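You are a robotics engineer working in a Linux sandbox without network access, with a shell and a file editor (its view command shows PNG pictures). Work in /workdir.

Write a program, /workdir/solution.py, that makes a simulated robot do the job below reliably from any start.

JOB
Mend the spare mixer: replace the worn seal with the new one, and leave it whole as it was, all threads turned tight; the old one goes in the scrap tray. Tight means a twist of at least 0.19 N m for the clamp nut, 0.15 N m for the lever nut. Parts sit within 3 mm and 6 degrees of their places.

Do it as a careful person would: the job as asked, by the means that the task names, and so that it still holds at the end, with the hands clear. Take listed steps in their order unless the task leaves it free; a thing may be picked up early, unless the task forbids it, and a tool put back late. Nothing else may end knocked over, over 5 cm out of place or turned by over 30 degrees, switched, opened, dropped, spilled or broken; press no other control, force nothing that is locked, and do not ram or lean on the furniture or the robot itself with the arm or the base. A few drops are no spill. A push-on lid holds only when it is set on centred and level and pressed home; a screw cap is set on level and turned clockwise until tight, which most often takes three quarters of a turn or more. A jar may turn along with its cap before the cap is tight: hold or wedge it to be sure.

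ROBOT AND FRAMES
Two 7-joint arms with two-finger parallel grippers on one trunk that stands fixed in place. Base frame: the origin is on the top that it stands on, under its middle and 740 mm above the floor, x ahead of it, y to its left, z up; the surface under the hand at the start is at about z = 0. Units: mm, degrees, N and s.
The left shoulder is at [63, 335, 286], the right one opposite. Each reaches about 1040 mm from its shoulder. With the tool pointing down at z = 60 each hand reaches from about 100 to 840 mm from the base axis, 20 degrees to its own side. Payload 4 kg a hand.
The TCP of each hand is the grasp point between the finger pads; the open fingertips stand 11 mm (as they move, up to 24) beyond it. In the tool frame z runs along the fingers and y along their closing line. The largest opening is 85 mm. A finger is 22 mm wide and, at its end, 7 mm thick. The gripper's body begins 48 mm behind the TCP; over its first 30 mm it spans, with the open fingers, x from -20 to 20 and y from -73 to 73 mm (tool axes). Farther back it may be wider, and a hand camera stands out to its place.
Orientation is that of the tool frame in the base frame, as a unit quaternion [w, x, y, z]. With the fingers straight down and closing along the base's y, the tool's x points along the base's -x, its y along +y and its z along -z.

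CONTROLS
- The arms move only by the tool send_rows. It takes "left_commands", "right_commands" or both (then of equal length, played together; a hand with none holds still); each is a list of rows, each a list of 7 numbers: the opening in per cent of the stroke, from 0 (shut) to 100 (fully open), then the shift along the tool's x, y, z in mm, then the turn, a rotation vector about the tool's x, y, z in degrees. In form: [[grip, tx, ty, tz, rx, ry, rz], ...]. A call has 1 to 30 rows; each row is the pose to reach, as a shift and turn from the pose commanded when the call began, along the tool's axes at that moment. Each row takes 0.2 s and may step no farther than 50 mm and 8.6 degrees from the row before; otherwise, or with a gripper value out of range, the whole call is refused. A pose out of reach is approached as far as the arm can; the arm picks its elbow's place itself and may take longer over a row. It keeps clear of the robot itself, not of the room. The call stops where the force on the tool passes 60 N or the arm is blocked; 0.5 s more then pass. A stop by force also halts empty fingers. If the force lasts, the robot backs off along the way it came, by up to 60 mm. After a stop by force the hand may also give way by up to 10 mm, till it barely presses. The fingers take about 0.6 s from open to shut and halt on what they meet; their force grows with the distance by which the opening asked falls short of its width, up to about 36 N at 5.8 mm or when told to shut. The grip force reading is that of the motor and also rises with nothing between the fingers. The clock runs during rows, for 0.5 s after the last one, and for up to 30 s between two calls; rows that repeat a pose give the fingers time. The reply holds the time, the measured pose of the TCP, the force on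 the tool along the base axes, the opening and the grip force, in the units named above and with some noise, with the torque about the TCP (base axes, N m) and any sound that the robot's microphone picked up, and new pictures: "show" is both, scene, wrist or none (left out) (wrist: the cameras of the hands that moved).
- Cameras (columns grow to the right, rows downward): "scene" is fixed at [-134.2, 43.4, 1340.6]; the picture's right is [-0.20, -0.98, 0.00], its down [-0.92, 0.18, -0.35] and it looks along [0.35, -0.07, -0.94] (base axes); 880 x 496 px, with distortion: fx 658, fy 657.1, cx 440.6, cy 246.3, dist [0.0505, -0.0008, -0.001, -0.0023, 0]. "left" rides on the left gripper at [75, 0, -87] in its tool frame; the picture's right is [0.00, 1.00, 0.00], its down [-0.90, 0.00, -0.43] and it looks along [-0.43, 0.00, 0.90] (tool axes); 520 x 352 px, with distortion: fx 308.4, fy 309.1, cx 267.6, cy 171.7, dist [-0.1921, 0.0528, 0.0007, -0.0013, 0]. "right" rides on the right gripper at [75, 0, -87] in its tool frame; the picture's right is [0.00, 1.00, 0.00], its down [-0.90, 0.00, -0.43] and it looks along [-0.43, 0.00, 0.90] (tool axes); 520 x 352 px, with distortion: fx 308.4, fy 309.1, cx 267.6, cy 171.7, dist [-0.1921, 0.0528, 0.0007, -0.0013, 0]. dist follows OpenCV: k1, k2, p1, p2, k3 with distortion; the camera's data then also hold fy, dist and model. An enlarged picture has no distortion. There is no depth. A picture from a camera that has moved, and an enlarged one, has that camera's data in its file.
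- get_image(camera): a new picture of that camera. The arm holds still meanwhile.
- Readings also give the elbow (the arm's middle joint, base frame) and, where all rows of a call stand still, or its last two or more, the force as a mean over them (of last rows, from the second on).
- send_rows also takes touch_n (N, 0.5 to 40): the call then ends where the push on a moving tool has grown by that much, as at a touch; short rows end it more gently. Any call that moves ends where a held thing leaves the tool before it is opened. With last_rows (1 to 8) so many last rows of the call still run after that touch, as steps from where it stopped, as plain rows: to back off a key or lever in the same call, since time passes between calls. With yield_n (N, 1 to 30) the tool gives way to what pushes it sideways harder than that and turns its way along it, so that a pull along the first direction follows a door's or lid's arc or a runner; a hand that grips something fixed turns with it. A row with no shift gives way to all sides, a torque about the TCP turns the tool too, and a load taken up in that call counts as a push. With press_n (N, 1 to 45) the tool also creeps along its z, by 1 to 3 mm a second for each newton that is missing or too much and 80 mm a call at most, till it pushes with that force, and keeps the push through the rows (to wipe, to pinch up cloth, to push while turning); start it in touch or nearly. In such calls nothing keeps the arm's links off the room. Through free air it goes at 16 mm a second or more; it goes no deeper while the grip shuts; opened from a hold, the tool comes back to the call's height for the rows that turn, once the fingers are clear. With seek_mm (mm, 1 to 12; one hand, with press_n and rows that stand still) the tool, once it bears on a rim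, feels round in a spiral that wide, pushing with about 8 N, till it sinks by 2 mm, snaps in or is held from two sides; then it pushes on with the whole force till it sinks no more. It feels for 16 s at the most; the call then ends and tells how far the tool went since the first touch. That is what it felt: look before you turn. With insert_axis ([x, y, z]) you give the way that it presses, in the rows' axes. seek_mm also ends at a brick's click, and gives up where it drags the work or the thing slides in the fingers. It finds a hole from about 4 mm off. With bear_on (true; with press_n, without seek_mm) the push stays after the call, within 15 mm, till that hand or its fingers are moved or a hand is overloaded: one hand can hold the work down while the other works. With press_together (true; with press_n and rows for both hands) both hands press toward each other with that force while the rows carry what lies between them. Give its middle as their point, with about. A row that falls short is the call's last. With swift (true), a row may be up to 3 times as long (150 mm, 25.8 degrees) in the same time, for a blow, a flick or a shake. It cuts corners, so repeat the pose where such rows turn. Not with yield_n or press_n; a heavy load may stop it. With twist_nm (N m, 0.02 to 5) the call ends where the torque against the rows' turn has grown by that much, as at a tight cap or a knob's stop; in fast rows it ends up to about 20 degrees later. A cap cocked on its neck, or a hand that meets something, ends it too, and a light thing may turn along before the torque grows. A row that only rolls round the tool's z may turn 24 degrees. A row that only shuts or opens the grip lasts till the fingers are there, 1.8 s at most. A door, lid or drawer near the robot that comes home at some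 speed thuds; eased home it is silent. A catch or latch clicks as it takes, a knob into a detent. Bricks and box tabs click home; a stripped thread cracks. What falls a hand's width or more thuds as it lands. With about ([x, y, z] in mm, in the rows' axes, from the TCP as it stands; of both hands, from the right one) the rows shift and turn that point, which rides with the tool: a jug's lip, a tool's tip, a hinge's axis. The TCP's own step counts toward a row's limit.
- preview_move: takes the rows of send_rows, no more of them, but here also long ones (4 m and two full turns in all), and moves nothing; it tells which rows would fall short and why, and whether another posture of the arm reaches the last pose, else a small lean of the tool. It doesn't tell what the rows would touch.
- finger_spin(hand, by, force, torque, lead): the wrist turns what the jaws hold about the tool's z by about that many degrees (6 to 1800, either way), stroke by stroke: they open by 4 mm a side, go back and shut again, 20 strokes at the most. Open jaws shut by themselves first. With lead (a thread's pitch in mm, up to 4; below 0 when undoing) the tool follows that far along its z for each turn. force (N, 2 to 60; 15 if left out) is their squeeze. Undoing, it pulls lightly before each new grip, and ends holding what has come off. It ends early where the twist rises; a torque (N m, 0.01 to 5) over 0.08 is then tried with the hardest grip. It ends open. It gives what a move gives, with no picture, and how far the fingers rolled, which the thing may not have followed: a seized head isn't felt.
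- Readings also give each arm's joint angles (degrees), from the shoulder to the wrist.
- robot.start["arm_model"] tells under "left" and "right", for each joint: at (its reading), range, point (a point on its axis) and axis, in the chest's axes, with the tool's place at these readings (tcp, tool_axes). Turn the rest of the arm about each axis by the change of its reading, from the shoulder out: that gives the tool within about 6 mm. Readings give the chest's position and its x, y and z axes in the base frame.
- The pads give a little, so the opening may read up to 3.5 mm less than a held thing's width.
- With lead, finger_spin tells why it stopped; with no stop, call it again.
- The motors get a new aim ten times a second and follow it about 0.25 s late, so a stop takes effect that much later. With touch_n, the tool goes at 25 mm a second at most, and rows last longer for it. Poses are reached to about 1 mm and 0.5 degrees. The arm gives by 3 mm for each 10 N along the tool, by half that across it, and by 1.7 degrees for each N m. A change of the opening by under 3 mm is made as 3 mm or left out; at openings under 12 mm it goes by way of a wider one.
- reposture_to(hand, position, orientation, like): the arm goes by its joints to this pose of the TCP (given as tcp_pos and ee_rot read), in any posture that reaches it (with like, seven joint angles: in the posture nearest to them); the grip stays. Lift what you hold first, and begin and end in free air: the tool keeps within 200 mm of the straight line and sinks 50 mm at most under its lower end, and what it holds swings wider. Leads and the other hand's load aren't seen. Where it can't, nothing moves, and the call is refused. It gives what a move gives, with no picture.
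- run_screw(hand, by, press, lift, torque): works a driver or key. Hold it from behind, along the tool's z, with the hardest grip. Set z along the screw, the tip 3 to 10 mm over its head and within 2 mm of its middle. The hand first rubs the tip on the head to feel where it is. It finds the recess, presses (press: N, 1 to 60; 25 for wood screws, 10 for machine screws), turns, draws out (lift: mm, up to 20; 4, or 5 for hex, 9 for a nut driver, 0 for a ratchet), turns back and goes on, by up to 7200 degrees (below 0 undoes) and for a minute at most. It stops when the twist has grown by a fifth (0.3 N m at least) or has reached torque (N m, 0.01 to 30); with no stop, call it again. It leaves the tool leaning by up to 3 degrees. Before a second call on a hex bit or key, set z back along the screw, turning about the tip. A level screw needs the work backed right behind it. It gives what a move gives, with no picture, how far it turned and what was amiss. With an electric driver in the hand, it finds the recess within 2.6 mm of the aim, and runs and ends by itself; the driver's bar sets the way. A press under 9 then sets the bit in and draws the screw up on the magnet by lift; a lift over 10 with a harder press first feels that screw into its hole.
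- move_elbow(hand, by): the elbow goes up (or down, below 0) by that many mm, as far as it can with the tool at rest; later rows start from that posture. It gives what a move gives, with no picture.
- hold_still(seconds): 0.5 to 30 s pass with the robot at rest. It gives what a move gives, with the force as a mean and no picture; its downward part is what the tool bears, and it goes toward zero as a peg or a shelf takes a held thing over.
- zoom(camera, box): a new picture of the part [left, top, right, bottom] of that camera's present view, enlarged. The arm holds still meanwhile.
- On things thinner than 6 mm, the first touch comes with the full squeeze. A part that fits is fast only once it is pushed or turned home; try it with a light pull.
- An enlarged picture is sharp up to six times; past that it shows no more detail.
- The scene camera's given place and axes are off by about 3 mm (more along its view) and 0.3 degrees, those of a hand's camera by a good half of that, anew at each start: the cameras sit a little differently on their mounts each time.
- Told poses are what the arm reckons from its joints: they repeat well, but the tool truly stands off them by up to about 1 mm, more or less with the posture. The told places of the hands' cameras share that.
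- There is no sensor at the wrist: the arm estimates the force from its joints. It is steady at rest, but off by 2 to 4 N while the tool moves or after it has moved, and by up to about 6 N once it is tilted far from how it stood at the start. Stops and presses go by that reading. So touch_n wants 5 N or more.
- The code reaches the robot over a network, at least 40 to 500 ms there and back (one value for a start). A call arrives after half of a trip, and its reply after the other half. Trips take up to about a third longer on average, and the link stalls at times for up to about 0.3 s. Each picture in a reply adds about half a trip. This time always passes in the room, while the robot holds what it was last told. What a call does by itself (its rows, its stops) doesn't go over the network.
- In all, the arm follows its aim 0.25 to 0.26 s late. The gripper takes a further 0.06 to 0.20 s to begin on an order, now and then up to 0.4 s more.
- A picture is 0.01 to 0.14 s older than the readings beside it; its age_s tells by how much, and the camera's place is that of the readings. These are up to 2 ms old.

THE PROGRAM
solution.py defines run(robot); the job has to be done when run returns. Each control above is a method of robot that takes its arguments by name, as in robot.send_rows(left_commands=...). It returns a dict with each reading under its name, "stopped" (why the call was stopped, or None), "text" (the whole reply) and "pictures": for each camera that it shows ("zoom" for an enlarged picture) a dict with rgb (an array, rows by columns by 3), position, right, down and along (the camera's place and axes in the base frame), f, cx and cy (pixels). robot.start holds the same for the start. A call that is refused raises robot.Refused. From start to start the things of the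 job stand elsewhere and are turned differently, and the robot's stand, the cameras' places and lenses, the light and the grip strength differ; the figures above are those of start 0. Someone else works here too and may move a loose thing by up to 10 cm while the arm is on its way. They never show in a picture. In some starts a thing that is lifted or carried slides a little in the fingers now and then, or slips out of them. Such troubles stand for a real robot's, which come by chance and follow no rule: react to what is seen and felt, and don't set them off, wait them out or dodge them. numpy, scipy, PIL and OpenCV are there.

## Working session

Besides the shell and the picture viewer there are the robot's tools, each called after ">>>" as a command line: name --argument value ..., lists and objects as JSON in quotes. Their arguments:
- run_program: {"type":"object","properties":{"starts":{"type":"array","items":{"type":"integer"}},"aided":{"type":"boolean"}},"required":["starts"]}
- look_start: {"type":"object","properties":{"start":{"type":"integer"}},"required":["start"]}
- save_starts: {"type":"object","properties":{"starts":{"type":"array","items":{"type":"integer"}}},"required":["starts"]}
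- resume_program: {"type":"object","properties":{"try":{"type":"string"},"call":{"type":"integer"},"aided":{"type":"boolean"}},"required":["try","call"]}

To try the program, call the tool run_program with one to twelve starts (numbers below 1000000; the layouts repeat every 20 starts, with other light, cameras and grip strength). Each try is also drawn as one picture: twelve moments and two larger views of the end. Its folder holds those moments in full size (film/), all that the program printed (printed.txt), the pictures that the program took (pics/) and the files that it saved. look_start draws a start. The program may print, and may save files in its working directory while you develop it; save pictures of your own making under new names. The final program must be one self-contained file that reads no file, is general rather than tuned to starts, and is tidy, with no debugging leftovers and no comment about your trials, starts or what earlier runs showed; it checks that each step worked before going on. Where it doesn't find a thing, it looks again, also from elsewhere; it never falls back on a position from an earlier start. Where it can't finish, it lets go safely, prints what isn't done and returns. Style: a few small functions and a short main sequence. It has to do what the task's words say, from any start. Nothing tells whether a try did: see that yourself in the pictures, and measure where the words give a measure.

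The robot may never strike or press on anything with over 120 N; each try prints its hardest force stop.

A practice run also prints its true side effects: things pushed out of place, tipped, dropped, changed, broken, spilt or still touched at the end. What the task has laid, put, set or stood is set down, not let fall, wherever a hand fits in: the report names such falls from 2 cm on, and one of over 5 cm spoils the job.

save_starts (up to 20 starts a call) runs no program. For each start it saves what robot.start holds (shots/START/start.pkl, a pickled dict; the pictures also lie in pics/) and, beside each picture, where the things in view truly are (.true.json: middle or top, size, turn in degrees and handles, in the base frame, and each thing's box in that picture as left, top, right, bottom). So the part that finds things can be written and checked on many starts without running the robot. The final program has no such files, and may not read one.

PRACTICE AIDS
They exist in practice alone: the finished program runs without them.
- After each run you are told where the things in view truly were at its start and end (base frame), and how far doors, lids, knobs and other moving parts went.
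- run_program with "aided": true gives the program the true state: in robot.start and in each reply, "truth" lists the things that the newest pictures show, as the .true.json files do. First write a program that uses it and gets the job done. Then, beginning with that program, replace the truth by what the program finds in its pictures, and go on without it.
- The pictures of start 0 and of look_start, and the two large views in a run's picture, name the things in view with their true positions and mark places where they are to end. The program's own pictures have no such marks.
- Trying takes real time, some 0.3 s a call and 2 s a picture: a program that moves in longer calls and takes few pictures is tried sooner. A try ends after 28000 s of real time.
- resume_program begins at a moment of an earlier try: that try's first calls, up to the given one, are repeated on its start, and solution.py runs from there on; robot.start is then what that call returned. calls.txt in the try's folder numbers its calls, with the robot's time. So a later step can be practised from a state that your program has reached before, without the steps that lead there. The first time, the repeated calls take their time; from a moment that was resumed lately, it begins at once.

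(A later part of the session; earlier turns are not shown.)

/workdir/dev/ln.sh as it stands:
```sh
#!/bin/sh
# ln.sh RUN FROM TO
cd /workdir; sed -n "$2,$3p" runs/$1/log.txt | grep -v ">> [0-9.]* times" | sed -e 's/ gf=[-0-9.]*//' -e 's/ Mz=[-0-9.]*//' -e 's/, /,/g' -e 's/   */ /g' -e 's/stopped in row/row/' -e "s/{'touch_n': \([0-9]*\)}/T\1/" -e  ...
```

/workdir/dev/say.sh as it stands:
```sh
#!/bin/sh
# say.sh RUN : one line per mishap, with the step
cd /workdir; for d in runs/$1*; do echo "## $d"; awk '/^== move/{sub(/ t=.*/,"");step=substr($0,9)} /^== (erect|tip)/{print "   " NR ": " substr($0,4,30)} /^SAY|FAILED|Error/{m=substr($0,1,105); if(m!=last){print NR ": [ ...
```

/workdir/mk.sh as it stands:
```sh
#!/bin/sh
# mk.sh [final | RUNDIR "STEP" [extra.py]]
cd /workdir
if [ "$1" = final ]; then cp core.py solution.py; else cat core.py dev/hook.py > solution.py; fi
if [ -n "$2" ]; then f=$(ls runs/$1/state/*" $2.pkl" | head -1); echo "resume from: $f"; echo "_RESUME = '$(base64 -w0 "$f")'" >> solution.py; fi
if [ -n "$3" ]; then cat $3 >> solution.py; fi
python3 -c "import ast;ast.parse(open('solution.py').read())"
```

```bash
cd /workdir && cat dev/x_drop.py; grep -n -B8 -A3 "slipped out" runs/026_start207/log.txt | sed 's/  */ /g' | cut -c1-200; grep -l "held thing" runs/*/log.txt | head -20
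```

```text
_CHANCE = {'lever nut': .4, 'lever': .3, 'cover': .7, 'clamp nut': .7, 'thrust ring': .3, 'cartridge': .7, 'worn seal': .4, 'new seal': .4}
_move = Job.move; _close_on = Job.close_on
def _move2(self, part, deliver):
    rng = _S.setdefault('rng', np.random.default_rng(int(self.views[LOOKOUTS[0]].rgb.sum())))
    if _S.get('lost') and deliver.__name__ == 'put_on': return
    _S.pop('drop', None); _S['plan'] = int(rng.integers(3, 20)) if rng.random() < _CHANCE[part.name] * _SCALE else None
    try: return _move(self, part, deliver)
    except Trouble as e:
        if part in self.stack or deliver.__name__ == 'put_on': raise
        _S['lost'] = True; _log('SAY LOST', e)
        if self.arm.holding: self.withdraw()
def _close_on2(self, *a):
    _close_on(self, *a)
    if _S.get('plan') is not None: _S['drop'] = _S.pop('plan'); _log('  PLAN drop after', _S['drop'])
Job.move = _move2; Job.close_on = _close_on2; _SCALE = 1.0
68-== park lever nut t=157.7 call=55
69-[56] t=162.4 travel l p=[369.3, 10.0, 217.4] F=[1.6, -0.5, -0.3] Mz=0.01 w=25.2 gf=28.4 j=[33, 24, -17, 93, 7, 63, -3] 
70-[57] t=163.8 set_down l p=[369.0, 10.3, 118.2] F=[0.7, 1.3, -1.4] Mz=0.1 w=25.2 gf=29.0 j=[35, 32, -15, 102, 11, 47, -6] 
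71- >> 3.24 times; it has an f, cx and cy of its own
72- FIND 58 measure_hold lever nut [0.83, 0.83, 0.66] [ -0. -0.5 -24.8 -5. 0.3 1.5] err=[-0.5 -0.9 0.9] 0.0 tilt=1.0 0.4s
73- FIND 58 measure_hold lever nut [0.7] [ 0.1 -0.6 -25.6 -5. 0.3 0. ] err=[-0.5 -1. 0.1] 0.0 tilt=1.0 0.2s
74-[59] t=165.5 set_down l p=[370.5, 10.4, 117.5] F=[0.2, 0.1, -0.5] Mz=-0.09 w=25.2 gf=28.8 j=[35, 32, -15, 101, 11, 47, -5] 
75-[60] t=167.2 set_down l {'touch_n': 7} p=[369.7, 9.8, 85.6] F=[-0.3, -2.0, -0.7] Mz=0.05 w=0.0 gf=20.9 j=[36, 35, -14, 103, 12, 42, -6] STOP stopped in row 7 (left hand): the held thing left the to
76:SAY lever nut: it slipped out of the fingers
77-== back_off lever nut t=167.2 call=60
78-[61] t=168.6 release l p=[369.6, 9.8, 85.5] F=[0.6, -1.0, -1.0] Mz=-0.05 w=13.9 gf=0.1 j=[36, 35, -14, 103, 12, 42, -7] 
79-[62] t=171.8 back_off l p=[370.2, 9.4, 235.7] F=[0.7, -1.2, -1.7] Mz=-0.11 w=13.9 gf=0.1 j=[33, 23, -17, 91, 7, 66, -2] 
runs/013_start0/log.txt
runs/015_start5/log.txt
runs/020_start46/log.txt
runs/020_start49/log.txt
runs/021_start60/log.txt
runs/021_start61/log.txt
runs/021_start62/log.txt
runs/021_start63/log.txt
runs/021_start64/log.txt
runs/021_start66/log.txt
runs/021_start68/log.txt
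runs/021_start70/log.txt
runs/021_start74/log.txt
runs/021_start75/log.txt
runs/021_start76/log.txt
runs/021_start77/log.txt
runs/024_start140/log.txt
runs/024_start141/log.txt
runs/024_start142/log.txt
runs/024_start143/log.txt
```

```bash
cd /workdir && cp core.py dev/core_027.py && sed -i "s/^_CHANCE = .*/_CHANCE = {'lever nut': .12, 'lever': .15, 'cover': .25, 'clamp nut': .2, 'thrust ring': .15, 'cartridge': .45, 'worn seal': .35, 'new seal': .35}; _LIMIT = 2000/" dev/x_drop.py && ./mk.sh "" "" dev/x_drop.py && cd dev && timeout 500 python3 mock.py 1 2>&1 | tail -3; cd ..
```

```text
(no output)
```

```bash
cd /workdir/dev && head -30 mock.py; ls -la /tmp/log.txt log.txt 2>/dev/null
```

```text
"""smoke test: ideal robot, vision stubbed. python3 mock.py [seed]"""
import sys,os,pickle,runpy,glob,numpy as np
from scipy.spatial.transform import Rotation as R
os.makedirs('/tmp/mock',exist_ok=True);os.chdir('/tmp/mock');os.system('rm -rf log.txt rec state')
G=runpy.run_path('/workdir/solution.py');G=G['run'].__globals__
rng=np.random.default_rng(int(sys.argv[1]) if len(sys.argv)>1 else 0)
start=pickle.load(open(sorted(glob.glob('/workdir/shots/0/start.pkl'))[0],'rb'))
def frames():
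    f=sys._getframe()
    while f: yield f; f=f.f_back
def ctx(name): return next((f for f in frames() if f.f_code.co_name==name),None)
class Refused(Exception): pass
class Robot:
    Refused=Refused
    def __init__(s):
        s.start=start;s.w={'left':85,'right':85};s.t=0
        s.p={h:np.array(start[h+'_tcp_pos'],float) for h in s.w};s.R={h:R.from_quat(np.roll(start[h+'_ee_rot'],-1)) for h in s.w}
    def reply(s,stopped=None,text='',**k):
        r=dict(stopped=stopped,text=text,time_s=round(s.t,1),**k)
        for h in s.w: r.update({h+'_tcp_pos':s.p[h].round(1).tolist(),h+'_ee_rot':np.roll(s.R[h].as_quat(),1).tolist(),h+'_opening':s.w[h],h+'_ft_force':[0,0,0],h+'_moment':[0,0,0],h+'_finger_force':0,h+'_joint angles':[0,20,0,0,0,0,0]})
        return r
    def send_rows(s,left_commands=None,right_commands=None,show=None,**k):
        h='left' if left_commands else 'right';rows=np.array(left_commands or right_commands,float);assert 1<=len(rows)<=30
        last=np.zeros(7)
        for row in rows:
            d=np.linalg.norm(row[1:4]-last[1:4]);a=np.degrees((R.from_rotvec(row[4:],degrees=True)*R.from_rotvec(last[4:],degrees=True).inv()).magnitude())
            assert 0<=row[0]<=100.001 and d<=50 and (a<=8.6 or a<=24 and abs(row[4:6]-last[4:6]).max()<1e-6),(row,last);last=row
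        s.p[h]=s.p[h]+s.R[h].apply(last[1:4]);s.R[h]=s.R[h]*R.from_rotvec(last[4:],degrees=True);s.t+=0.2*len(rows)+0.6
        f=ctx('close_on');s.w[h]=last[0]*0.85 or (f.f_locals['part'].width-1 if f else s.w[h])
        return s.reply(text='heard: snap' if ctx('press_home') else '')
```

```bash
cd /workdir && grep -E "^SAY|^END|FAILED|Error" /tmp/mock/log.txt | cut -c1-160 | head -20; grep -c "^==" /tmp/mock/log.txt
```

```text
SAY clamp nut: it slipped out of the fingers
END 620.0 {'lever nut': None, 'lever': None, 'cover': None, 'clamp nut': None, 'thrust ring': None, 'cartridge': None, 'new seal': None, 'worn seal': None}
51
```

>>> run_program --starts '[210,211,212,213,214,215,216,217,218,219]' --aided true

```text
start 210: the program ran to its end; ended at 668 s after 360 calls; force stops 0; side effects: none; picture: runs/027_start210/film.png
truly, at the start (base frame, mm): new seal middle [253.0, -171.0, 22.0], turned -67.0 degrees; mixer lever middle [346.0, -220.0, 162.0], turned -90.0 degrees; chrome cover middle [379.0, -220.0, 111.0], turned -90.0 degrees; lever nut middle [379.0, -220.0, 174.0], turned -90.0 degrees; scrap tray top [449.0, -43.0, 4.0], turned -102.0 degrees; yellow plum jar middle [389.0, -480.0, 35.0], turned -90.0 degrees; cherry jar middle [299.0, -485.0, 35.0], turned -90.0 degrees; yellow plum jar middle [384.0, -570.0, 35.0], turned -90.0 degrees; glass lid middle [409.0, -390.0, 7.0], turned -90.0 degrees; glass lid middle [479.0, -480.0, 7.0], turned -90.0 degrees; cherry jar middle [294.0, -575.0, 35.0], turned -90.0 degrees; glass lid middle [319.0, -395.0, 7.0], turned -90.0 degrees; glass lid middle [474.0, -575.0, 7.0], turned -90.0 degrees; spare mixer leaflet middle [641.0, -236.0, 133.0], turned -93.0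 degrees; scrap tray middle [449.0, -43.0, 13.0], turned -102.0 degrees; preserving rack middle [389.0, -740.0, 15.0], turned -90.0 degrees
truly, at the end (base frame, mm): new seal middle [282.0, -172.0, 12.0], turned -67.0 degrees; mixer cartridge middle [370.0, 77.0, 42.0], turned -68.0 degrees; thrust ring middle [301.0, 47.0, 4.0], turned -79.0 degrees; mixer lever middle [264.0, -53.0, 15.0], turned -151.0 degrees; clamp nut middle [209.0, -102.0, 32.0], turned 20.0 degrees; chrome cover middle [361.0, -24.0, 35.0], turned -80.0 degrees; lever nut middle [349.0, -82.0, 8.0], turned 40.0 degrees; worn seal middle [452.0, -43.0, 8.0], turned -42.0 degrees; scrap tray top [449.0, -43.0, 4.0], turned -102.0 degrees; seal stand middle [252.0, -170.0, 9.0], turned 113.0 degrees; cherry jar middle [294.0, -575.0, 35.0], turned -90.0 degrees; yellow plum jar middle [384.0, -570.0, 35.0], turned -90.0 degrees; cherry jar middle [299.0, -485.0, 35.0], turned -90.0 degrees; scrap tray middle [449.0, -43.0, 13.0], turned -102.0 degrees; yellow plum jar middle [389.0, -480.0, 35.0], turned -90.0 degrees; glass lid middle [319.0, -395.0, 7.0], turned -90.0 degrees
Given up: the new seal could not be handled.

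start 211: the program ran to its end; ended at 2003 s after 475 calls; force stops 0; side effects: none; picture: runs/027_start211/film.png
truly, at the start (base frame, mm): new seal middle [122.0, -59.0, 22.0], turned -87.0 degrees; mixer lever middle [246.0, -120.0, 162.0], turned -90.0 degrees; chrome cover middle [279.0, -120.0, 111.0], turned -90.0 degrees; lever nut middle [279.0, -120.0, 174.0], turned -90.0 degrees; scrap tray top [331.0, 75.0, 4.0], turned -88.0 degrees; spare mixer leaflet middle [533.0, -148.0, 133.0], turned -89.0 degrees; scrap tray middle [331.0, 75.0, 13.0], turned -88.0 degrees; yellow plum jar middle [289.0, -380.0, 35.0], turned -90.0 degrees; glass lid middle [309.0, -290.0, 7.0], turned -90.0 degrees; glass lid middle [379.0, -380.0, 7.0], turned -90.0 degrees; cherry jar middle [199.0, -385.0, 35.0], turned -90.0 degrees; yellow plum jar middle [284.0, -470.0, 35.0], turned -90.0 degrees; glass lid middle [219.0, -295.0, 7.0], turned -90.0 degrees; glass lid middle [374.0, -475.0, 7.0], turned -90.0 degrees; cherry jar middle [194.0, -475.0, 35.0], turned -90.0 degrees
truly, at the end (base frame, mm): new seal middle [122.0, -59.0, 22.0], turned -87.0 degrees; mixer cartridge middle [223.0, 20.0, 17.0], turned 25.0 degrees; thrust ring middle [211.0, 36.0, 18.0], turned -163.0 degrees; mixer lever middle [380.0, 201.0, 15.0], turned -111.0 degrees; clamp nut middle [351.0, -33.0, 32.0], turned 113.0 degrees; chrome cover middle [480.0, 189.0, 35.0], turned -89.0 degrees; lever nut middle [201.0, -1.0, 8.0], turned 39.0 degrees; worn seal middle [279.0, -119.0, 90.0], turned -87.0 degrees; scrap tray top [329.0, 80.0, 4.0], turned -87.0 degrees; spare mixer leaflet middle [533.0, -148.0, 133.0], turned -89.0 degrees; glass lid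 middle [309.0, -290.0, 7.0], turned -90.0 degrees; scrap tray middle [329.0, 80.0, 13.0], turned -87.0 degrees; glass lid middle [219.0, -295.0, 7.0], turned -90.0 degrees; yellow plum jar middle [289.0, -380.0, 35.0], turned -90.0 degrees; glass lid middle [379.0, -380.0, 7.0], turned -90.0 degrees; seal stand middle [122.0, -59.0, 9.0], turned 93.0 degrees
FAILED TimeoutError: over the dev time limit

start 212: the program ran to its end; ended at 659 s after 272 calls; force stops 0; side effects: none; picture: runs/027_start212/film.png
truly, at the start (base frame, mm): new seal middle [217.0, -35.0, 22.0], turned -81.0 degrees; mixer lever middle [346.0, -120.0, 162.0], turned -90.0 degrees; chrome cover middle [379.0, -120.0, 111.0], turned -90.0 degrees; lever nut middle [379.0, -120.0, 174.0], turned -90.0 degrees; scrap tray top [448.0, 119.0, 4.0], turned -68.0 degrees; scrap tray middle [448.0, 119.0, 13.0], turned -68.0 degrees; seal stand middle [217.0, -35.0, 9.0], turned 99.0 degrees; spare mixer leaflet middle [641.0, -81.0, 133.0], turned -93.0 degrees; glass lid middle [319.0, -295.0, 7.0], turned -90.0 degrees
truly, at the end (base frame, mm): new seal middle [217.0, -35.0, 22.0], turned -81.0 degrees; mixer cartridge middle [300.0, -20.0, 42.0], turned -71.0 degrees; thrust ring middle [320.0, 111.0, 4.0], turned -61.0 degrees; mixer lever middle [267.0, 72.0, 15.0], turned -129.0 degrees; clamp nut middle [326.0, 293.0, 22.0], turned -85.0 degrees; chrome cover middle [246.0, 150.0, 28.0], turned 155.0 degrees; lever nut middle [340.0, 18.0, 8.0], turned 40.0 degrees; worn seal middle [456.0, 127.0, 8.0], turned -96.0 degrees; scrap tray top [454.0, 125.0, 4.0], turned -64.0 degrees; scrap tray middle [454.0, 125.0, 13.0], turned -64.0 degrees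; spare mixer leaflet middle [641.0, -81.0, 133.0], turned -93.0 degrees; seal stand middle [217.0, -35.0, 9.0], turned 99.0 degrees

start 213: the program ran to its end; ended at 1679 s after 488 calls; force stops 0; side effects: none; picture: runs/027_start213/film.png
truly, at the start (base frame, mm): new seal middle [235.0, 108.0, 22.0], turned -110.0 degrees; mixer lever middle [246.0, -70.0, 162.0], turned -90.0 degrees; chrome cover middle [279.0, -70.0, 111.0], turned -90.0 degrees; lever nut middle [279.0, -70.0, 174.0], turned -90.0 degrees; scrap tray top [363.0, 102.0, 4.0], turned -84.0 degrees; spare mixer leaflet middle [543.0, -45.0, 133.0], turned -89.0 degrees; scrap tray middle [363.0, 102.0, 13.0], turned -84.0 degrees; glass lid middle [309.0, -240.0, 7.0], turned -90.0 degrees; seal stand middle [235.0, 108.0, 9.0], turned 70.0 degrees; yellow plum jar middle [289.0, -330.0, 35.0], turned -90.0 degrees; glass lid middle [219.0, -245.0, 7.0], turned -90.0 degrees; glass lid middle [379.0, -330.0, 7.0], turned -90.0 degrees; cherry jar middle [199.0, -335.0, 35.0], turned -90.0 degrees; yellow plum jar middle [284.0, -420.0, 35.0], turned -90.0 degrees
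truly, at the end (base frame, mm): new seal middle [235.0, 108.0, 22.0], turned -110.0 degrees; mixer cartridge middle [210.0, 19.0, 42.0], turned -36.0 degrees; thrust ring middle [421.0, 400.0, 4.0], turned -16.0 degrees; mixer lever middle [500.0, 196.0, 17.0], turned 173.0 degrees; clamp nut middle [471.0, 290.0, 32.0], turned 90.0 degrees; chrome cover middle [279.0, 49.0, 35.0], turned -78.0 degrees; lever nut middle [419.0, 259.0, 8.0], turned 79.0 degrees; worn seal middle [364.0, 101.0, 8.0], turned -21.0 degrees; scrap tray top [361.0, 101.0, 4.0], turned -82.0 degrees; spare mixer leaflet middle [543.0, -45.0, 133.0], turned -89.0 degrees; scrap tray middle [361.0, 101.0, 13.0], turned -82.0 degrees; seal stand middle [235.0, 108.0, 9.0], turned 70.0 degrees; preserving rack middle [289.0, -590.0, 15.0], turned -90.0 degrees; preserving leaflet middle [546.0, -590.0, 133.0], turned -90.0 degrees; yellow plum jar middle [284.0, -420.0, 35.0], turned -90.0 degrees; cherry jar middle [194.0, -425.0, 35.0], turned -90.0 degrees

start 214: the program ran to its end; ended at 993 s after 445 calls; force stops 0; side effects: none; picture: runs/027_start214/film.png
truly, at the start (base frame, mm): new seal middle [303.0, 46.0, 22.0], turned -127.0 degrees; mixer lever middle [346.0, -70.0, 162.0], turned -90.0 degrees; chrome cover middle [379.0, -70.0, 111.0], turned -90.0 degrees; lever nut middle [379.0, -70.0, 174.0], turned -90.0 degrees; scrap tray top [461.0, 96.0, 4.0], turned -97.0 degrees; seal stand middle [303.0, 46.0, 9.0], turned 53.0 degrees; scrap tray middle [461.0, 96.0, 13.0], turned -97.0 degrees
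truly, at the end (base frame, mm): new seal middle [303.0, 46.0, 22.0], turned -127.0 degrees; mixer cartridge middle [543.0, 347.0, 42.0], turned -11.0 degrees; thrust ring middle [561.0, 240.0, 4.0], turned -44.0 degrees; mixer lever middle [368.0, 211.0, 15.0], turned -106.0 degrees; clamp nut middle [470.0, 210.0, 32.0], turned 10.0 degrees; chrome cover middle [230.0, -1.0, 35.0], turned -121.0 degrees; lever nut middle [304.0, 194.0, 8.0], turned 39.0 degrees; worn seal middle [462.0, 99.0, 4.0], turned -76.0 degrees; scrap tray top [564.0, 409.0, 4.0], turned -20.0 degrees; seal stand middle [303.0, 46.0, 9.0], turned 53.0 degrees; spare mixer leaflet middle [646.0, -127.0, 133.0], turned -91.0 degrees; preserving rack middle [389.0, -590.0, 15.0], turned -90.0 degrees; cherry jar middle [294.0, -425.0, 35.0], turned -90.0 degrees; yellow plum jar middle [384.0, -420.0, 35.0], turned -90.0 degrees; cherry jar middle [299.0, -335.0, 35.0], turned -90.0 degrees

start 215: the program ran to its end; ended at 1650 s after 614 calls; force stops 0; side effects: none; picture: runs/027_start215/film.png
truly, at the start (base frame, mm): new seal middle [280.0, 62.0, 22.0], turned -126.0 degrees; mixer lever middle [346.0, -120.0, 162.0], turned -90.0 degrees; chrome cover middle [379.0, -120.0, 111.0], turned -90.0 degrees; lever nut middle [379.0, -120.0, 174.0], turned -90.0 degrees; scrap tray top [441.0, 117.0, 4.0], turned -108.0 degrees; scrap tray middle [441.0, 117.0, 13.0], turned -108.0 degrees; seal stand middle [280.0, 62.0, 9.0], turned 54.0 degrees; yellow plum jar middle [389.0, -380.0, 35.0], turned -90.0 degrees; cherry jar middle [299.0, -385.0, 35.0], turned -90.0 degrees; glass lid middle [409.0, -290.0, 7.0], turned -90.0 degrees; glass lid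 middle [319.0, -295.0, 7.0], turned -90.0 degrees; yellow plum jar middle [384.0, -470.0, 35.0], turned -90.0 degrees; glass lid middle [479.0, -380.0, 7.0], turned -90.0 degrees; cherry jar middle [294.0, -475.0, 35.0], turned -90.0 degrees; spare mixer leaflet middle [639.0, -133.0, 133.0], turned -89.0 degrees; glass lid middle [474.0, -475.0, 7.0], turned -90.0 degrees
truly, at the end (base frame, mm): new seal middle [280.0, 62.0, 22.0], turned -126.0 degrees; mixer cartridge middle [544.0, 181.0, 42.0], turned -44.0 degrees; thrust ring middle [353.0, 120.0, 4.0], turned -51.0 degrees; mixer lever middle [236.0, -11.0, 15.0], turned -150.0 degrees; clamp nut middle [313.0, -12.0, 32.0], turned 10.0 degrees; chrome cover middle [433.0, -1.0, 35.0], turned -115.0 degrees; lever nut middle [315.0, -14.0, 8.0], turned 53.0 degrees; worn seal middle [425.0, -5.0, 73.0], turned -70.0 degrees; scrap tray top [441.0, 117.0, 4.0], turned -108.0 degrees; spare mixer leaflet middle [639.0, -133.0, 133.0], turned -89.0 degrees; glass lid middle [409.0, -290.0, 7.0], turned -90.0 degrees; glass lid middle [319.0, -295.0, 7.0], turned -90.0 degrees; cherry jar middle [294.0, -475.0, 35.0], turned -90.0 degrees; seal stand middle [280.0, 62.0, 9.0], turned 54.0 degrees; preserving rack middle [389.0, -640.0, 15.0], turned -90.0 degrees; yellow plum jar middle [384.0, -470.0, 35.0], turned -90.0 degrees

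start 216: the program ran to its end; ended at 1325 s after 619 calls; force stops 0; side effects: none; picture: runs/027_start216/film.png
truly, at the start (base frame, mm): new seal middle [243.0, 73.0, 22.0], turned -56.0 degrees; mixer lever middle [346.0, -20.0, 162.0], turned -90.0 degrees; chrome cover middle [379.0, -20.0, 111.0], turned -90.0 degrees; lever nut middle [379.0, -20.0, 174.0], turned -90.0 degrees; scrap tray top [438.0, 214.0, 4.0], turned -73.0 degrees; glass lid middle [409.0, -190.0, 7.0], turned -90.0 degrees; glass lid middle [319.0, -195.0, 7.0], turned -90.0 degrees; yellow plum jar middle [389.0, -280.0, 35.0], turned -90.0 degrees; spare mixer leaflet middle [637.0, -20.0, 133.0], turned -92.0 degrees; cherry jar middle [299.0, -285.0, 35.0], turned -90.0 degrees
truly, at the end (base frame, mm): new seal middle [125.0, -187.0, 17.0], turned -129.0 degrees; mixer cartridge middle [312.0, 70.0, 42.0], turned -84.0 degrees; thrust ring middle [561.0, 299.0, 4.0], turned -40.0 degrees; mixer lever middle [467.0, 330.0, 15.0], turned -90.0 degrees; clamp nut middle [351.0, 168.0, 32.0], turned 0.0 degrees; chrome cover middle [450.0, 100.0, 35.0], turned -82.0 degrees; lever nut middle [351.0, 109.0, 8.0], turned 39.0 degrees; worn seal middle [442.0, 216.0, 8.0], turned -25.0 degrees; scrap tray top [438.0, 214.0, 4.0], turned -73.0 degrees; spare mixer leaflet middle [637.0, -20.0, 133.0], turned -92.0 degrees; seal stand middle [243.0, 73.0, 9.0], turned 124.0 degrees; glass lid middle [409.0, -190.0, 7.0], turned -90.0 degrees; glass lid middle [319.0, -195.0, 7.0], turned -90.0 degrees; yellow plum jar middle [389.0, -280.0, 35.0], turned -90.0 degrees; preserving rack middle [389.0, -540.0, 15.0], turned -90.0 degrees; scrap tray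 middle [438.0, 214.0, 13.0], turned -73.0 degrees
Given up: the new seal could not be handled.

start 217: the program ran to its end; ended at 1069 s after 417 calls; force stops 0; side effects: none; picture: runs/027_start217/film.png
truly, at the start (base frame, mm): new seal middle [117.0, 22.0, 22.0], turned -115.0 degrees; mixer lever middle [246.0, -20.0, 162.0], turned -90.0 degrees; chrome cover middle [279.0, -20.0, 111.0], turned -90.0 degrees; lever nut middle [279.0, -20.0, 174.0], turned -90.0 degrees; scrap tray top [349.0, 108.0, 4.0], turned -122.0 degrees; spare mixer leaflet middle [546.0, -20.0, 133.0], turned -90.0 degrees; yellow plum jar middle [289.0, -280.0, 35.0], turned -90.0 degrees; scrap tray middle [349.0, 108.0, 13.0], turned -122.0 degrees; glass lid middle [309.0, -190.0, 7.0], turned -90.0 degrees
truly, at the end (base frame, mm): mixer lever middle [246.0, -19.0, 162.0], turned -92.0 degrees; chrome cover middle [279.0, -20.0, 111.0], turned -91.0 degrees; lever nut middle [279.0, -20.0, 174.0], turned 121.0 degrees; worn seal middle [354.0, 105.0, 8.0], turned -62.0 degrees; scrap tray top [349.0, 108.0, 4.0], turned -122.0 degrees; scrap tray middle [349.0, 108.0, 13.0], turned -122.0 degrees; spare mixer leaflet middle [546.0, -20.0, 133.0], turned -90.0 degrees; glass lid middle [309.0, -190.0, 7.0], turned -90.0 degrees; seal stand middle [116.0, 21.0, 9.0], turned 65.0 degrees; glass lid middle [219.0, -195.0, 7.0], turned -90.0 degrees; preserving rack middle [289.0, -540.0, 15.0], turned -90.0 degrees; yellow plum jar middle [289.0, -280.0, 35.0], turned -90.0 degrees; preserving leaflet middle [546.0, -540.0, 133.0], turned -90.0 degrees; cherry jar middle [199.0, -285.0, 35.0], turned -90.0 degrees; glass lid middle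 [379.0, -280.0, 7.0], turned -90.0 degrees; yellow plum jar middle [284.0, -370.0, 35.0], turned -90.0 degrees

start 218: the program ran to its end; ended at 1986 s after 496 calls; force stops 0; side effects: none; picture: runs/027_start218/film.png
truly, at the start (base frame, mm): new seal middle [126.0, 17.0, 22.0], turned -116.0 degrees; mixer lever middle [246.0, -70.0, 162.0], turned -90.0 degrees; chrome cover middle [279.0, -70.0, 111.0], turned -90.0 degrees; lever nut middle [279.0, -70.0, 174.0], turned -90.0 degrees; scrap tray top [356.0, 73.0, 4.0], turned -106.0 degrees; spare mixer leaflet middle [547.0, -61.0, 133.0], turned -89.0 degrees; scrap tray middle [356.0, 73.0, 13.0], turned -106.0 degrees; yellow plum jar middle [289.0, -330.0, 35.0], turned -90.0 degrees; glass lid middle [309.0, -240.0, 7.0], turned -90.0 degrees; glass lid middle [379.0, -330.0, 7.0], turned -90.0 degrees; yellow plum jar middle [284.0, -420.0, 35.0], turned -90.0 degrees; glass lid middle [219.0, -245.0, 7.0], turned -90.0 degrees; cherry jar middle [199.0, -335.0, 35.0], turned -90.0 degrees; glass lid middle [374.0, -425.0, 7.0], turned -90.0 degrees
truly, at the end (base frame, mm): new seal middle [126.0, 17.0, 22.0], turned -116.0 degrees; mixer cartridge middle [131.0, 366.0, 17.0], turned 170.0 degrees; thrust ring middle [421.0, 391.0, 4.0], turned -17.0 degrees; mixer lever middle [390.0, 238.0, 10.0], turned 77.0 degrees; clamp nut middle [212.0, 30.0, 32.0], turned 80.0 degrees; chrome cover middle [472.0, 270.0, 35.0], turned -38.0 degrees; lever nut middle [260.0, 60.0, 8.0], turned 49.0 degrees; worn seal middle [361.0, 72.0, 8.0], turned -43.0 degrees; scrap tray top [356.0, 72.0, 4.0], turned -106.0 degrees; spare mixer leaflet middle [547.0, -61.0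, 133.0], turned -89.0 degrees; glass lid middle [309.0, -240.0, 7.0], turned -90.0 degrees; scrap tray middle [356.0, 72.0, 13.0], turned -106.0 degrees; glass lid middle [379.0, -330.0, 7.0], turned -90.0 degrees; yellow plum jar middle [289.0, -330.0, 35.0], turned -90.0 degrees; glass lid middle [219.0, -245.0, 7.0], turned -90.0 degrees; cherry jar middle [199.0, -335.0, 35.0], turned -90.0 degrees

start 219: the program ran to its end; ended at 624 s after 270 calls; force stops 0; side effects: none; picture: runs/027_start219/film.png
truly, at the start (base frame, mm): new seal middle [195.0, -104.0, 22.0], turned -84.0 degrees; mixer lever middle [346.0, -220.0, 162.0], turned -90.0 degrees; chrome cover middle [379.0, -220.0, 111.0], turned -90.0 degrees; lever nut middle [379.0, -220.0, 174.0], turned -90.0 degrees; scrap tray top [473.0, -34.0, 4.0], turned -89.0 degrees; yellow plum jar middle [389.0, -480.0, 35.0], turned -90.0 degrees; spare mixer leaflet middle [637.0, -172.0, 133.0], turned -90.0 degrees; yellow plum jar middle [384.0, -570.0, 35.0], turned -90.0 degrees; cherry jar middle [299.0, -485.0, 35.0], turned -90.0 degrees; glass lid middle [479.0, -480.0, 7.0], turned -90.0 degrees; scrap tray middle [473.0, -34.0, 13.0], turned -89.0 degrees; glass lid middle [409.0, -390.0, 7.0], turned -90.0 degrees; cherry jar middle [294.0, -575.0, 35.0], turned -90.0 degrees; glass lid middle [474.0, -575.0, 7.0], turned -90.0 degrees; glass lid middle [319.0, -395.0, 7.0], turned -90.0 degrees; preserving leaflet middle [646.0, -740.0, 133.0], turned -90.0 degrees
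truly, at the end (base frame, mm): new seal middle [195.0, -104.0, 22.0], turned -84.0 degrees; mixer cartridge middle [433.0, 146.0, 42.0], turned 97.0 degrees; thrust ring middle [311.0, 39.0, 4.0], turned -81.0 degrees; mixer lever middle [281.0, -50.0, 15.0], turned -149.0 degrees; clamp nut middle [370.0, -30.0, 32.0], turned 40.0 degrees; chrome cover middle [269.0, -162.0, 35.0], turned -100.0 degrees; lever nut middle [370.0, -89.0, 8.0], turned 40.0 degrees; worn seal middle [379.0, -220.0, 90.0], turned -91.0 degrees; scrap tray top [474.0, -35.0, 4.0], turned -89.0 degrees; glass lid middle [409.0, -390.0, 7.0], turned -90.0 degrees; glass lid middle [319.0, -395.0, 7.0], turned -90.0 degrees; spare mixer leaflet middle [637.0, -172.0, 133.0], turned -90.0 degrees; scrap tray middle [474.0, -35.0, 13.0], turned -89.0 degrees; seal stand middle [195.0, -104.0, 9.0], turned 96.0 degrees; yellow plum jar middle [389.0, -480.0, 35.0], turned -90.0 degrees; cherry jar middle [299.0, -485.0, 35.0], turned -90.0 degrees
```

```bash
cd /workdir; N=22 dev/say.sh 027 | cut -c1-110
```

```text
## runs/027_start210
73: [lever nut park] it slipped out of the fingers
281: [new seal put_on] it slipped out of the fingers
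335: [new seal put_on] the new seal was not found again
380: [new seal put_on] the hand does not get near the new seal
475: [new seal put_on] SAY Given up: the new seal could not be handled.
476: [new seal put_on] SAY Not done: put_on new seal, put_on cartridge, put_on thrust ring, put_on clamp nut, 
## runs/027_start211
117: [cover park] it slipped out of the fingers
   140: erect cover cover t=263.9 call
   161: tip cover t=309.7 call=121
226: [clamp nut park] it slipped out of the fingers
245: [clamp nut park] the left arm did not get there: stopped in row 9 (left hand): the held thing left the to
259: [clamp nut park] the fingers did not get the clamp nut
301: [thrust ring park] the thrust ring is not seen on the mixer
307: [thrust ring park] the left arm did not get there: it fell short
334: [thrust ring park] SAY LOST the thrust ring could not be handled
345: [cartridge park] the cartridge is not seen on the mixer
500: [cartridge park] it slipped out of the fingers
658: [cartridge park] the cartridge is nowhere to be seen
707: [cartridge park] FAILED  in search
721: [cartridge park]     if _S['t'] > _LIMIT and not _S.get('over'): _S['over'] = True; raise TimeoutError('o
723: [cartridge park] TimeoutError: over the dev time limit
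725: [cartridge park] SAY FAILED TimeoutError: over the dev time limit
## runs/027_start212
150: [clamp nut park] it slipped out of the fingers
   187: erect clamp nut clamp nut t=33
191: [clamp nut park] the right arm did not get there: it fell short
   215: erect clamp nut clamp nut t=39
   243: erect clamp nut clamp nut t=44
   270: erect clamp nut clamp nut t=49
   296: erect clamp nut clamp nut t=55
302: [clamp nut park] SAY LOST the clamp nut could not be handled
## runs/027_start213
94: [lever park] it slipped out of the fingers
167: [lever park] the lever is nowhere to be seen
498: [lever park] SAY LOST the lever could not be handled
## runs/027_start214
118: [cover park] the cover was not seen in the fingers
148: [cover park] the cover is no longer there
245: [cartridge park] it slipped out of the fingers
   265: erect cartridge cartridge t=47
279: [cartridge park] the fingers do not get down round the cartridge
   297: erect cartridge cartridge t=54
   331: erect cartridge cartridge t=61
   351: tip cartridge t=669.0 call=264
409: [cartridge park] SAY LOST the cartridge could not be handled
434: [worn seal scrap] the scrap tray was not found again
564: [worn seal scrap] it slipped out of the fingers
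611: [worn seal scrap] the scrap tray was not found again
614: [worn seal scrap] SAY LOST the worn seal could not be handled
## runs/027_start215
214: [worn seal scrap] it slipped out of the fingers
330: [worn seal scrap] the fingers did not get the worn seal
770: [worn seal scrap] SAY LOST the worn seal could not be handled
## runs/027_start216
192: [cartridge park] it slipped out of the fingers
   228: erect cartridge cartridge t=46
   248: tip cartridge t=508.9 call=188
335: [new seal put_on] it slipped out of the fingers
447: [new seal put_on] the new seal is nowhere to be seen
793: [new seal put_on] SAY Given up: the new seal could not be handled.
794: [new seal put_on] SAY Not done: put_on new seal, put_on cartridge, put_on thrust ring, put_on clamp nut, 
## runs/027_start217
435: [lever put_on] it slipped out of the fingers
## runs/027_start218
92: [lever park] it slipped out of the fingers
232: [cartridge park] it slipped out of the fingers
271: [cartridge park] the right arm did not get there: it fell short
403: [cartridge park] the cartridge is nowhere to be seen
669: [cartridge park] it found no way there; nothing moved
672: [cartridge park] SAY LOST the cartridge could not be handled
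## runs/027_start219
97: [lever park] it slipped out of the fingers
155: [cover park] it slipped out of the fingers
236: [thrust ring park] it slipped out of the fingers
281: [cartridge park] it slipped out of the fingers
   303: erect cartridge cartridge t=52
   324: tip cartridge t=566.4 call=236
336: [cartridge park] the left arm did not get there: it fell short
357: [cartridge park] SAY LOST the cartridge could not be handled
370: [worn seal scrap] it slipped out of the fingers
377: [worn seal scrap] the left arm did not get there: it fell short
404: [worn seal scrap] SAY LOST the worn seal could not be handled
```

```bash
cd /workdir && J=1 W=190 dev/ln.sh 027_start219 320 345; echo; J=1 W=190 dev/ln.sh 027_start212 183 216
```

```text
[233] set_down l p=[480.8,149.7,121.6] F=[-1.6,-0.1,-1.5] w=34.8 j=[62,47,66,101,-47,65,9] 
[234] set_down l T7 p=[480.4,150.3,35.3] F=[-0.3,0.2,0.1] w=34.8 j=[58,54,59,105,-58,56,17] STOP row 19 touch
[235] set_down l T7 p=[480.6,149.9,35.3] F=[-0.6,0.0,-0.1] w=34.8 j=[58,54,59,105,-58,56,17] STOP row 2 touch
[236] release l p=[480.7,149.8,35.2] F=[-0.1,-0.2,-0.7] w=48.4 j=[58,55,59,105,-57,56,16] 
== tip cartridge call=236
[237] tip l p=[487.9,151.2,29.8] F=[-1.8,0.5,-0.1] w=48.4 j=[37,67,50,72,-48,93,6] 
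[238] close_on l p=[487.1,150.8,29.2] F=[-1.4,0.3,-0.3] w=34.4 j=[37,67,50,72,-48,93,6] 
[239] tip l p=[484.5,149.6,78.0] F=[-1.3,0.5,-1.2] w=0.0 j=[39,51,40,85,-36,74,0] STOP row 9 (left hand): the held thing left the tool; the commanded pose is now the 
SAY cartridge: it slipped out of the fingers
== back_off cartridge call=239
[240] release l p=[484.4,149.5,78.2] F=[-0.9,0.3,-2.0] w=14.0 j=[70,54,21,138,-53,-49,-21] 
[241] back_off l p=[484.3,149.1,161.5] F=[-0.7,-0.1,-1.2] w=14.0 j=[9,30,-19,95,-168,-55,136] 
== recover cartridge call=241
== identify_on_mixer cartridge call=241
[242] travel l p=[484.2,149.6,218.8] F=[0.2,-0.4,-0.1] w=14.0 j=[-11,78,-118,89,-103,-117,175] 
 >> left hand out of reach,approached as far as the arm can: row 8 (row 8: joint 6,7 at its end (1 is at the shoulder); short by 1.0 mm and 18.0 degrees)
SAY cartridge: the left arm did not get there: it fell short
== back_off cartridge call=242
[243] back_off l p=[481.3,148.7,233.9] F=[0.4,0.2,-1.8] w=85.2 j=[-11,76,-118,88,-104,-118,175] 
== recover cartridge call=243
== identify_on_mixer cartridge call=243
[244] travel l p=[462.1,87.3,232.6] F=[-0.7,0.7,-0.6] w=85.2 j=[-2,76,-117,86,-103,-117,175] 
SAY cartridge: the left arm did not get there: it fell short
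== back_off cartridge call=244
[245] back_off l p=[460.0,86.9,248.3] F=[-0.5,-0.1,-1.3] w=85.2 j=[-2,74,-118,85,-104,-118,175] 
== recover cartridge call=245

 FIND 141 identify clamp nut [0.19,0.19,0.18] [319.3 299.8 2. 35.9 -2.9 -0.1] err=[-6.7 6.8 12. ] -29.1 tilt=91.0 0.7s
 FIND 141 identify clamp nut/1 [0.76,0.53,0.46] [325.3 299.6 0.6 95.6 -0.3 -0.7] err=[-0.7 6.6 10.6] -89.4 tilt=91.0 4.6s
 FIND 141 identify clamp nut/2 [0.15,0.14,0.14] [332.9 303.8 -0.7 -2.4 1. -0.3] err=[ 6.9 10.8 9.3] -7.4 tilt=91.0 1.0s
== erect clamp nut clamp nut call=141
== pick clamp nut call=141
[142] travel r p=[323.6,291.9,273.8] F=[1.4,0.8,0.2] w=85.0 j=[66,66,-54,3,52,111,46] 
 >> right hand out of reach,approached as far as the arm can: row 3 (row 3: joint 4 at its end (1 is at the shoulder); short by 7.0 mm and 6.0 degrees)
SAY clamp nut: the right arm did not get there: it fell short
== back_off clamp nut call=142
[143] back_off r p=[322.3,290.9,277.9] F=[1.0,1.8,2.8] w=85.0 j=[66,65,-53,3,52,111,46] 
== recover clamp nut call=143
== identify_on_mixer clamp nut call=143
[144] travel r p=[378.0,-120.0,276.4] F=[1.3,2.0,1.0] w=85.0 j=[-19,34,-84,98,35,79,-95] 
[146] travel r p=[379.3,-119.6,275.7] F=[0.6,0.0,1.6] w=85.0 j=[-14,57,-108,97,54,100,1] 
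 FIND 147 identify_on_mixer clamp nut [0.38,0.36,0.34] [ 381.1 -117.1 81.1 187.1 1.9 -2.1] err=[ 55.1 -410.1 91.1] 2.1 tilt=91.0 0.5s
 FIND 147 identify_on_mixer clamp nut [0.42,0.41,0.41] [ 384. -121.7 79.6 7.2 -2.3 -4.8] err=[ 58. -414.7 89.6] 2.2 tilt=91.0 9.7s
[148] use r p=[379.0,-119.2,300.7] F=[1.2,2.5,1.4] w=85.0 j=[-14,52,-106,93,50,101,5] 
[149] use r reposture_to p=[299.8,-619.9,379.5] F=[1.8,1.9,-0.6] w=85.0 j=[-53,8,-3,83,0,87,0] 
[150] use l reposture_to p=[379.0,-119.5,329.4] F=[-0.1,1.9,-1.1] w=85.0 j=[60,34,12,54,-6,91,4] 
[151] overlook l reposture_to p=[330.3,-129.6,360.4] F=[-0.7,0.7,0.3] w=85.0 j=[64,31,10,54,-5,94,4] 
[152] overlook l p=[329.7,-130.7,359.2] F=[0.0,0.7,0.6] w=85.0 j=[64,31,10,54,-5,94,4] 
 CHANGES [(320,285),(295,110),(270,170),(510,120),(410,100)] true [326.0,293.0,22.0] tilt 91
== identify clamp nut call=153
[154] use l reposture_to p=[399.9,450.1,379.8] F=[1.0,1.4,1.8] w=85.0 j=[-15,6,5,86,0,87,1] 
[155] use r reposture_to p=[377.9,-118.5,329.9] F=[2.9,-0.7,0.8] w=85.0 j=[19,11,-17,90,3,79,-2] 
[156] travel r p=[321.7,284.6,274.8] F=[0.7,0.9,-0.2] w=85.0 j=[66,62,-11,9,10,108,-60] 
[158] travel r p=[321.7,285.4,275.3] F=[0.7,1.0,2.6] w=85.0 j=[65,62,-16,9,15,108,58] 
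 FIND 159 identify clamp nut [0.18,0.18,0.18] [319.3 300.2 2.1 36.6 -2.8 -0.1] err=[-6.7 7.2 12.1] -28.4 tilt=91.0 0.7s
 FIND 159 identify clamp nut/1 [0.76,0.53,0.46] [325.1 299.4 -0.1 95.6 -0.2 -0.4] err=[-0.9 6.4 9.9] -89.4 tilt=91.0 3.7s
 FIND 159 identify clamp nut/2 [0.14,0.14,0.14] [320.4 303. -0.7 -5.1 1.5 -0.5] err=[-5.6 10. 9.3] -10.1 tilt=91.0 1.8s
== erect clamp nut clamp nut call=159
== pick clamp nut call=159
```

```bash
cd /workdir && f(){ dev/ln.sh $1 $2 $3 | grep -E "CHANGES|FIND|SAY|^== (ident|erect|tip|pick|park)|STOP" | grep -v "identify_on_mixer" | cut -c1-${W:-135}; }; echo 210; f 027_start210 283 382 | awk '!/FIND/||$0~/\[0\.[4-9]/' | head -24; echo 213; f 027_start213 94 168 | grep -E "CHANGES|FIND" | head -14
```

```text
210
 CHANGES [(290,-170),(250,-105),(405,-15),(265,-15),(400,75)] true [282.0,-172.0,12.0] tilt 155
== identify new seal call=222
 FIND 226 identify new seal [0.53,0.53,0.35] [ 280.8 -169.1 4.9 21.2 -0.9 2.9] err=[-1.2 2.9 -3.6] -1.8 tilt=155.0 2.5s
== pick new seal call=226
 FIND 228 spot new seal [0.46,0.46,0.46] [ 282.3 -166.5 4.9 18.7 0. 0. ] err=[ 0.3 5.5 -3.6] -4.3 tilt=155.0 5.4s
 FIND 231 spot new seal [0.46,0.46,0.46] [ 282.2 -166.6 4.9 19.5 0. 0. ] err=[ 0.2 5.4 -3.6] -3.5 tilt=155.0 6.0s
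 FIND 236 spot new seal [0.44,0.44,0.43] [ 280. -166.6 4.9 12.5 0. 0. ] err=[-2. 5.4 -3.6] -10.5 tilt=155.0 4.1s
 FIND 239 spot new seal [0.45,0.44,0.41] [ 280.2 -166.8 4.9 11.4 0. 0. ] err=[-1.8 5.2 -3.6] -11.6 tilt=155.0 2.8s
 FIND 244 spot new seal [0.55,0.54,0.52] [ 282.7 -168.9 4.9 21.7 0. 0. ] err=[ 0.7 3.1 -3.6] -1.3 tilt=155.0 1.7s
 FIND 245 spot new seal [0.44,0.44,0.37] [ 283.6 -167.9 4.9 20. 0. 0. ] err=[ 1.6 4.1 -3.6] -3.0 tilt=155.0 0.9s
 FIND 246 spot new seal [0.43,0.42,0.37] [ 283.2 -167.5 4.9 24.1 0. 0. ] err=[ 1.2 4.5 -3.6] 1.1 tilt=155.0 0.3s
 FIND 247 spot new seal [0.44,0.43,0.38] [ 283.6 -167.8 4.9 18.9 0. 0. ] err=[ 1.6 4.2 -3.6] -4.1 tilt=155.0 0.7s
 FIND 247 spot new seal [0.55,0.54,0.52] [ 282.7 -168.9 4.9 21.7 0. 0. ] err=[ 0.7 3.1 -3.6] -1.3 tilt=155.0 2.7s
 FIND 248 spot new seal [0.43,0.43,0.38] [ 283. -167.6 4.9 23.2 0. 0. ] err=[ 1. 4.4 -3.6] 0.2 tilt=155.0 1.4s
 FIND 249 spot new seal [0.44,0.44,0.37] [ 283.5 -167.8 4.9 20. 0. 0. ] err=[ 1.5 4.2 -3.6] -3.0 tilt=155.0 0.9s
 FIND 250 spot new seal [0.45,0.39,0.37] [ 283.5 -167.7 4.9 19.2 0. 0. ] err=[ 1.5 4.3 -3.6] -3.8 tilt=155.0 1.7s
SAY new seal: the new seal was not found again
 CHANGES [(290,-170),(250,-105),(400,-15),(265,-15),(400,75)] true [282.0,-172.0,12.0] tilt 155
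== identify new seal call=261
 FIND 265 identify new seal [0.5,0.49,0.33] [ 280.4 -168.2 4.9 21.1 -2.1 3. ] err=[-1.6 3.8 -3.6] -1.9 tilt=155.0 4.5s
== pick new seal call=265
 FIND 267 spot new seal [0.45,0.45,0.44] [ 282.7 -166.5 4.9 21. 0. 0. ] err=[ 0.7 5.5 -3.6] -2.0 tilt=155.0 3.6s
 FIND 270 spot new seal [0.45,0.44,0.44] [ 282.7 -166.4 4.9 20.7 0. 0. ] err=[ 0.7 5.6 -3.6] -2.3 tilt=155.0 3.0s
 FIND 275 spot new seal [0.43,0.43,0.42] [ 281.2 -166.5 4.9 12. 0. 0. ] err=[-0.8 5.5 -3.6] -11.0 tilt=155.0 3.3s
213
 CHANGES [(460,205),(615,525),(610,200),(615,340),(335,515)] true [500.0,196.0,17.0] tilt 90
 FIND 86 identify lever [0.34,0.34,0.33] [464.1 191.4 2.4 -6.4 1.7 -0.1] err=[-31.8 28.6 0.4] -89.4 tilt=90.0 8.9s
 FIND 86 identify lever [0.33,0.33,0.33] [467.5 189.1 27. -1.4 -2.9 1.7] err=[-28.5 26.4 25. ] -84.4 tilt=90.0 11.6s
 FIND 90 identify lever [0.19,0.16,0.15] [633.2 522. 4.7 94.9 -2.1 2.8] err=[137.2 359.2 2.7] 11.9 tilt=90.0 14.0s
 FIND 90 identify lever [0.19,0.16,0.16] [ 617.6 543.2 20.3 -179.1 -2.3 -2.8] err=[121.7 380.4 18.3] 97.9 tilt=90.0 8.1s
 FIND 94 identify lever [0.2,0.19,0.18] [ 548.6 196.8 3.5 -160.7 2.6 -2.8] err=[52.7 34.1 1.5] 116.3 tilt=90.0 7.0s
 FIND 94 identify lever [0.19,0.19,0.18] [ 549.2 203.3 27.3 -174.8 2.3 -2.9] err=[53.3 40.6 25.3] 102.2 tilt=90.0 5.7s
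 CHANGES [] true [500.0,196.0,17.0] tilt 90
 CHANGES [(495,200)] true [500.0,196.0,17.0] tilt 90
 FIND 105 identify lever [0.31,0.3,0.29] [463. 190.6 3.3 2.4 -2.6 1.7] err=[-32.9 27.9 1.3] -80.6 tilt=90.0 6.2s
 FIND 105 identify lever [0.3,0.29,0.25] [463.6 190.7 4.1 1.8 -2.1 0.3] err=[-32.3 28. 2.1] -81.2 tilt=90.0 8.2s
 CHANGES [] true [500.0,196.0,17.0] tilt 90
 CHANGES [(530,195),(470,175)] true [500.0,196.0,17.0] tilt 90
 FIND 116 identify lever [0.3,0.29,0.28] [465. 194.5 4.6 -1.6 -2.6 0.4] err=[-30.9 31.7 2.6] -84.6 tilt=90.0 6.2s
```

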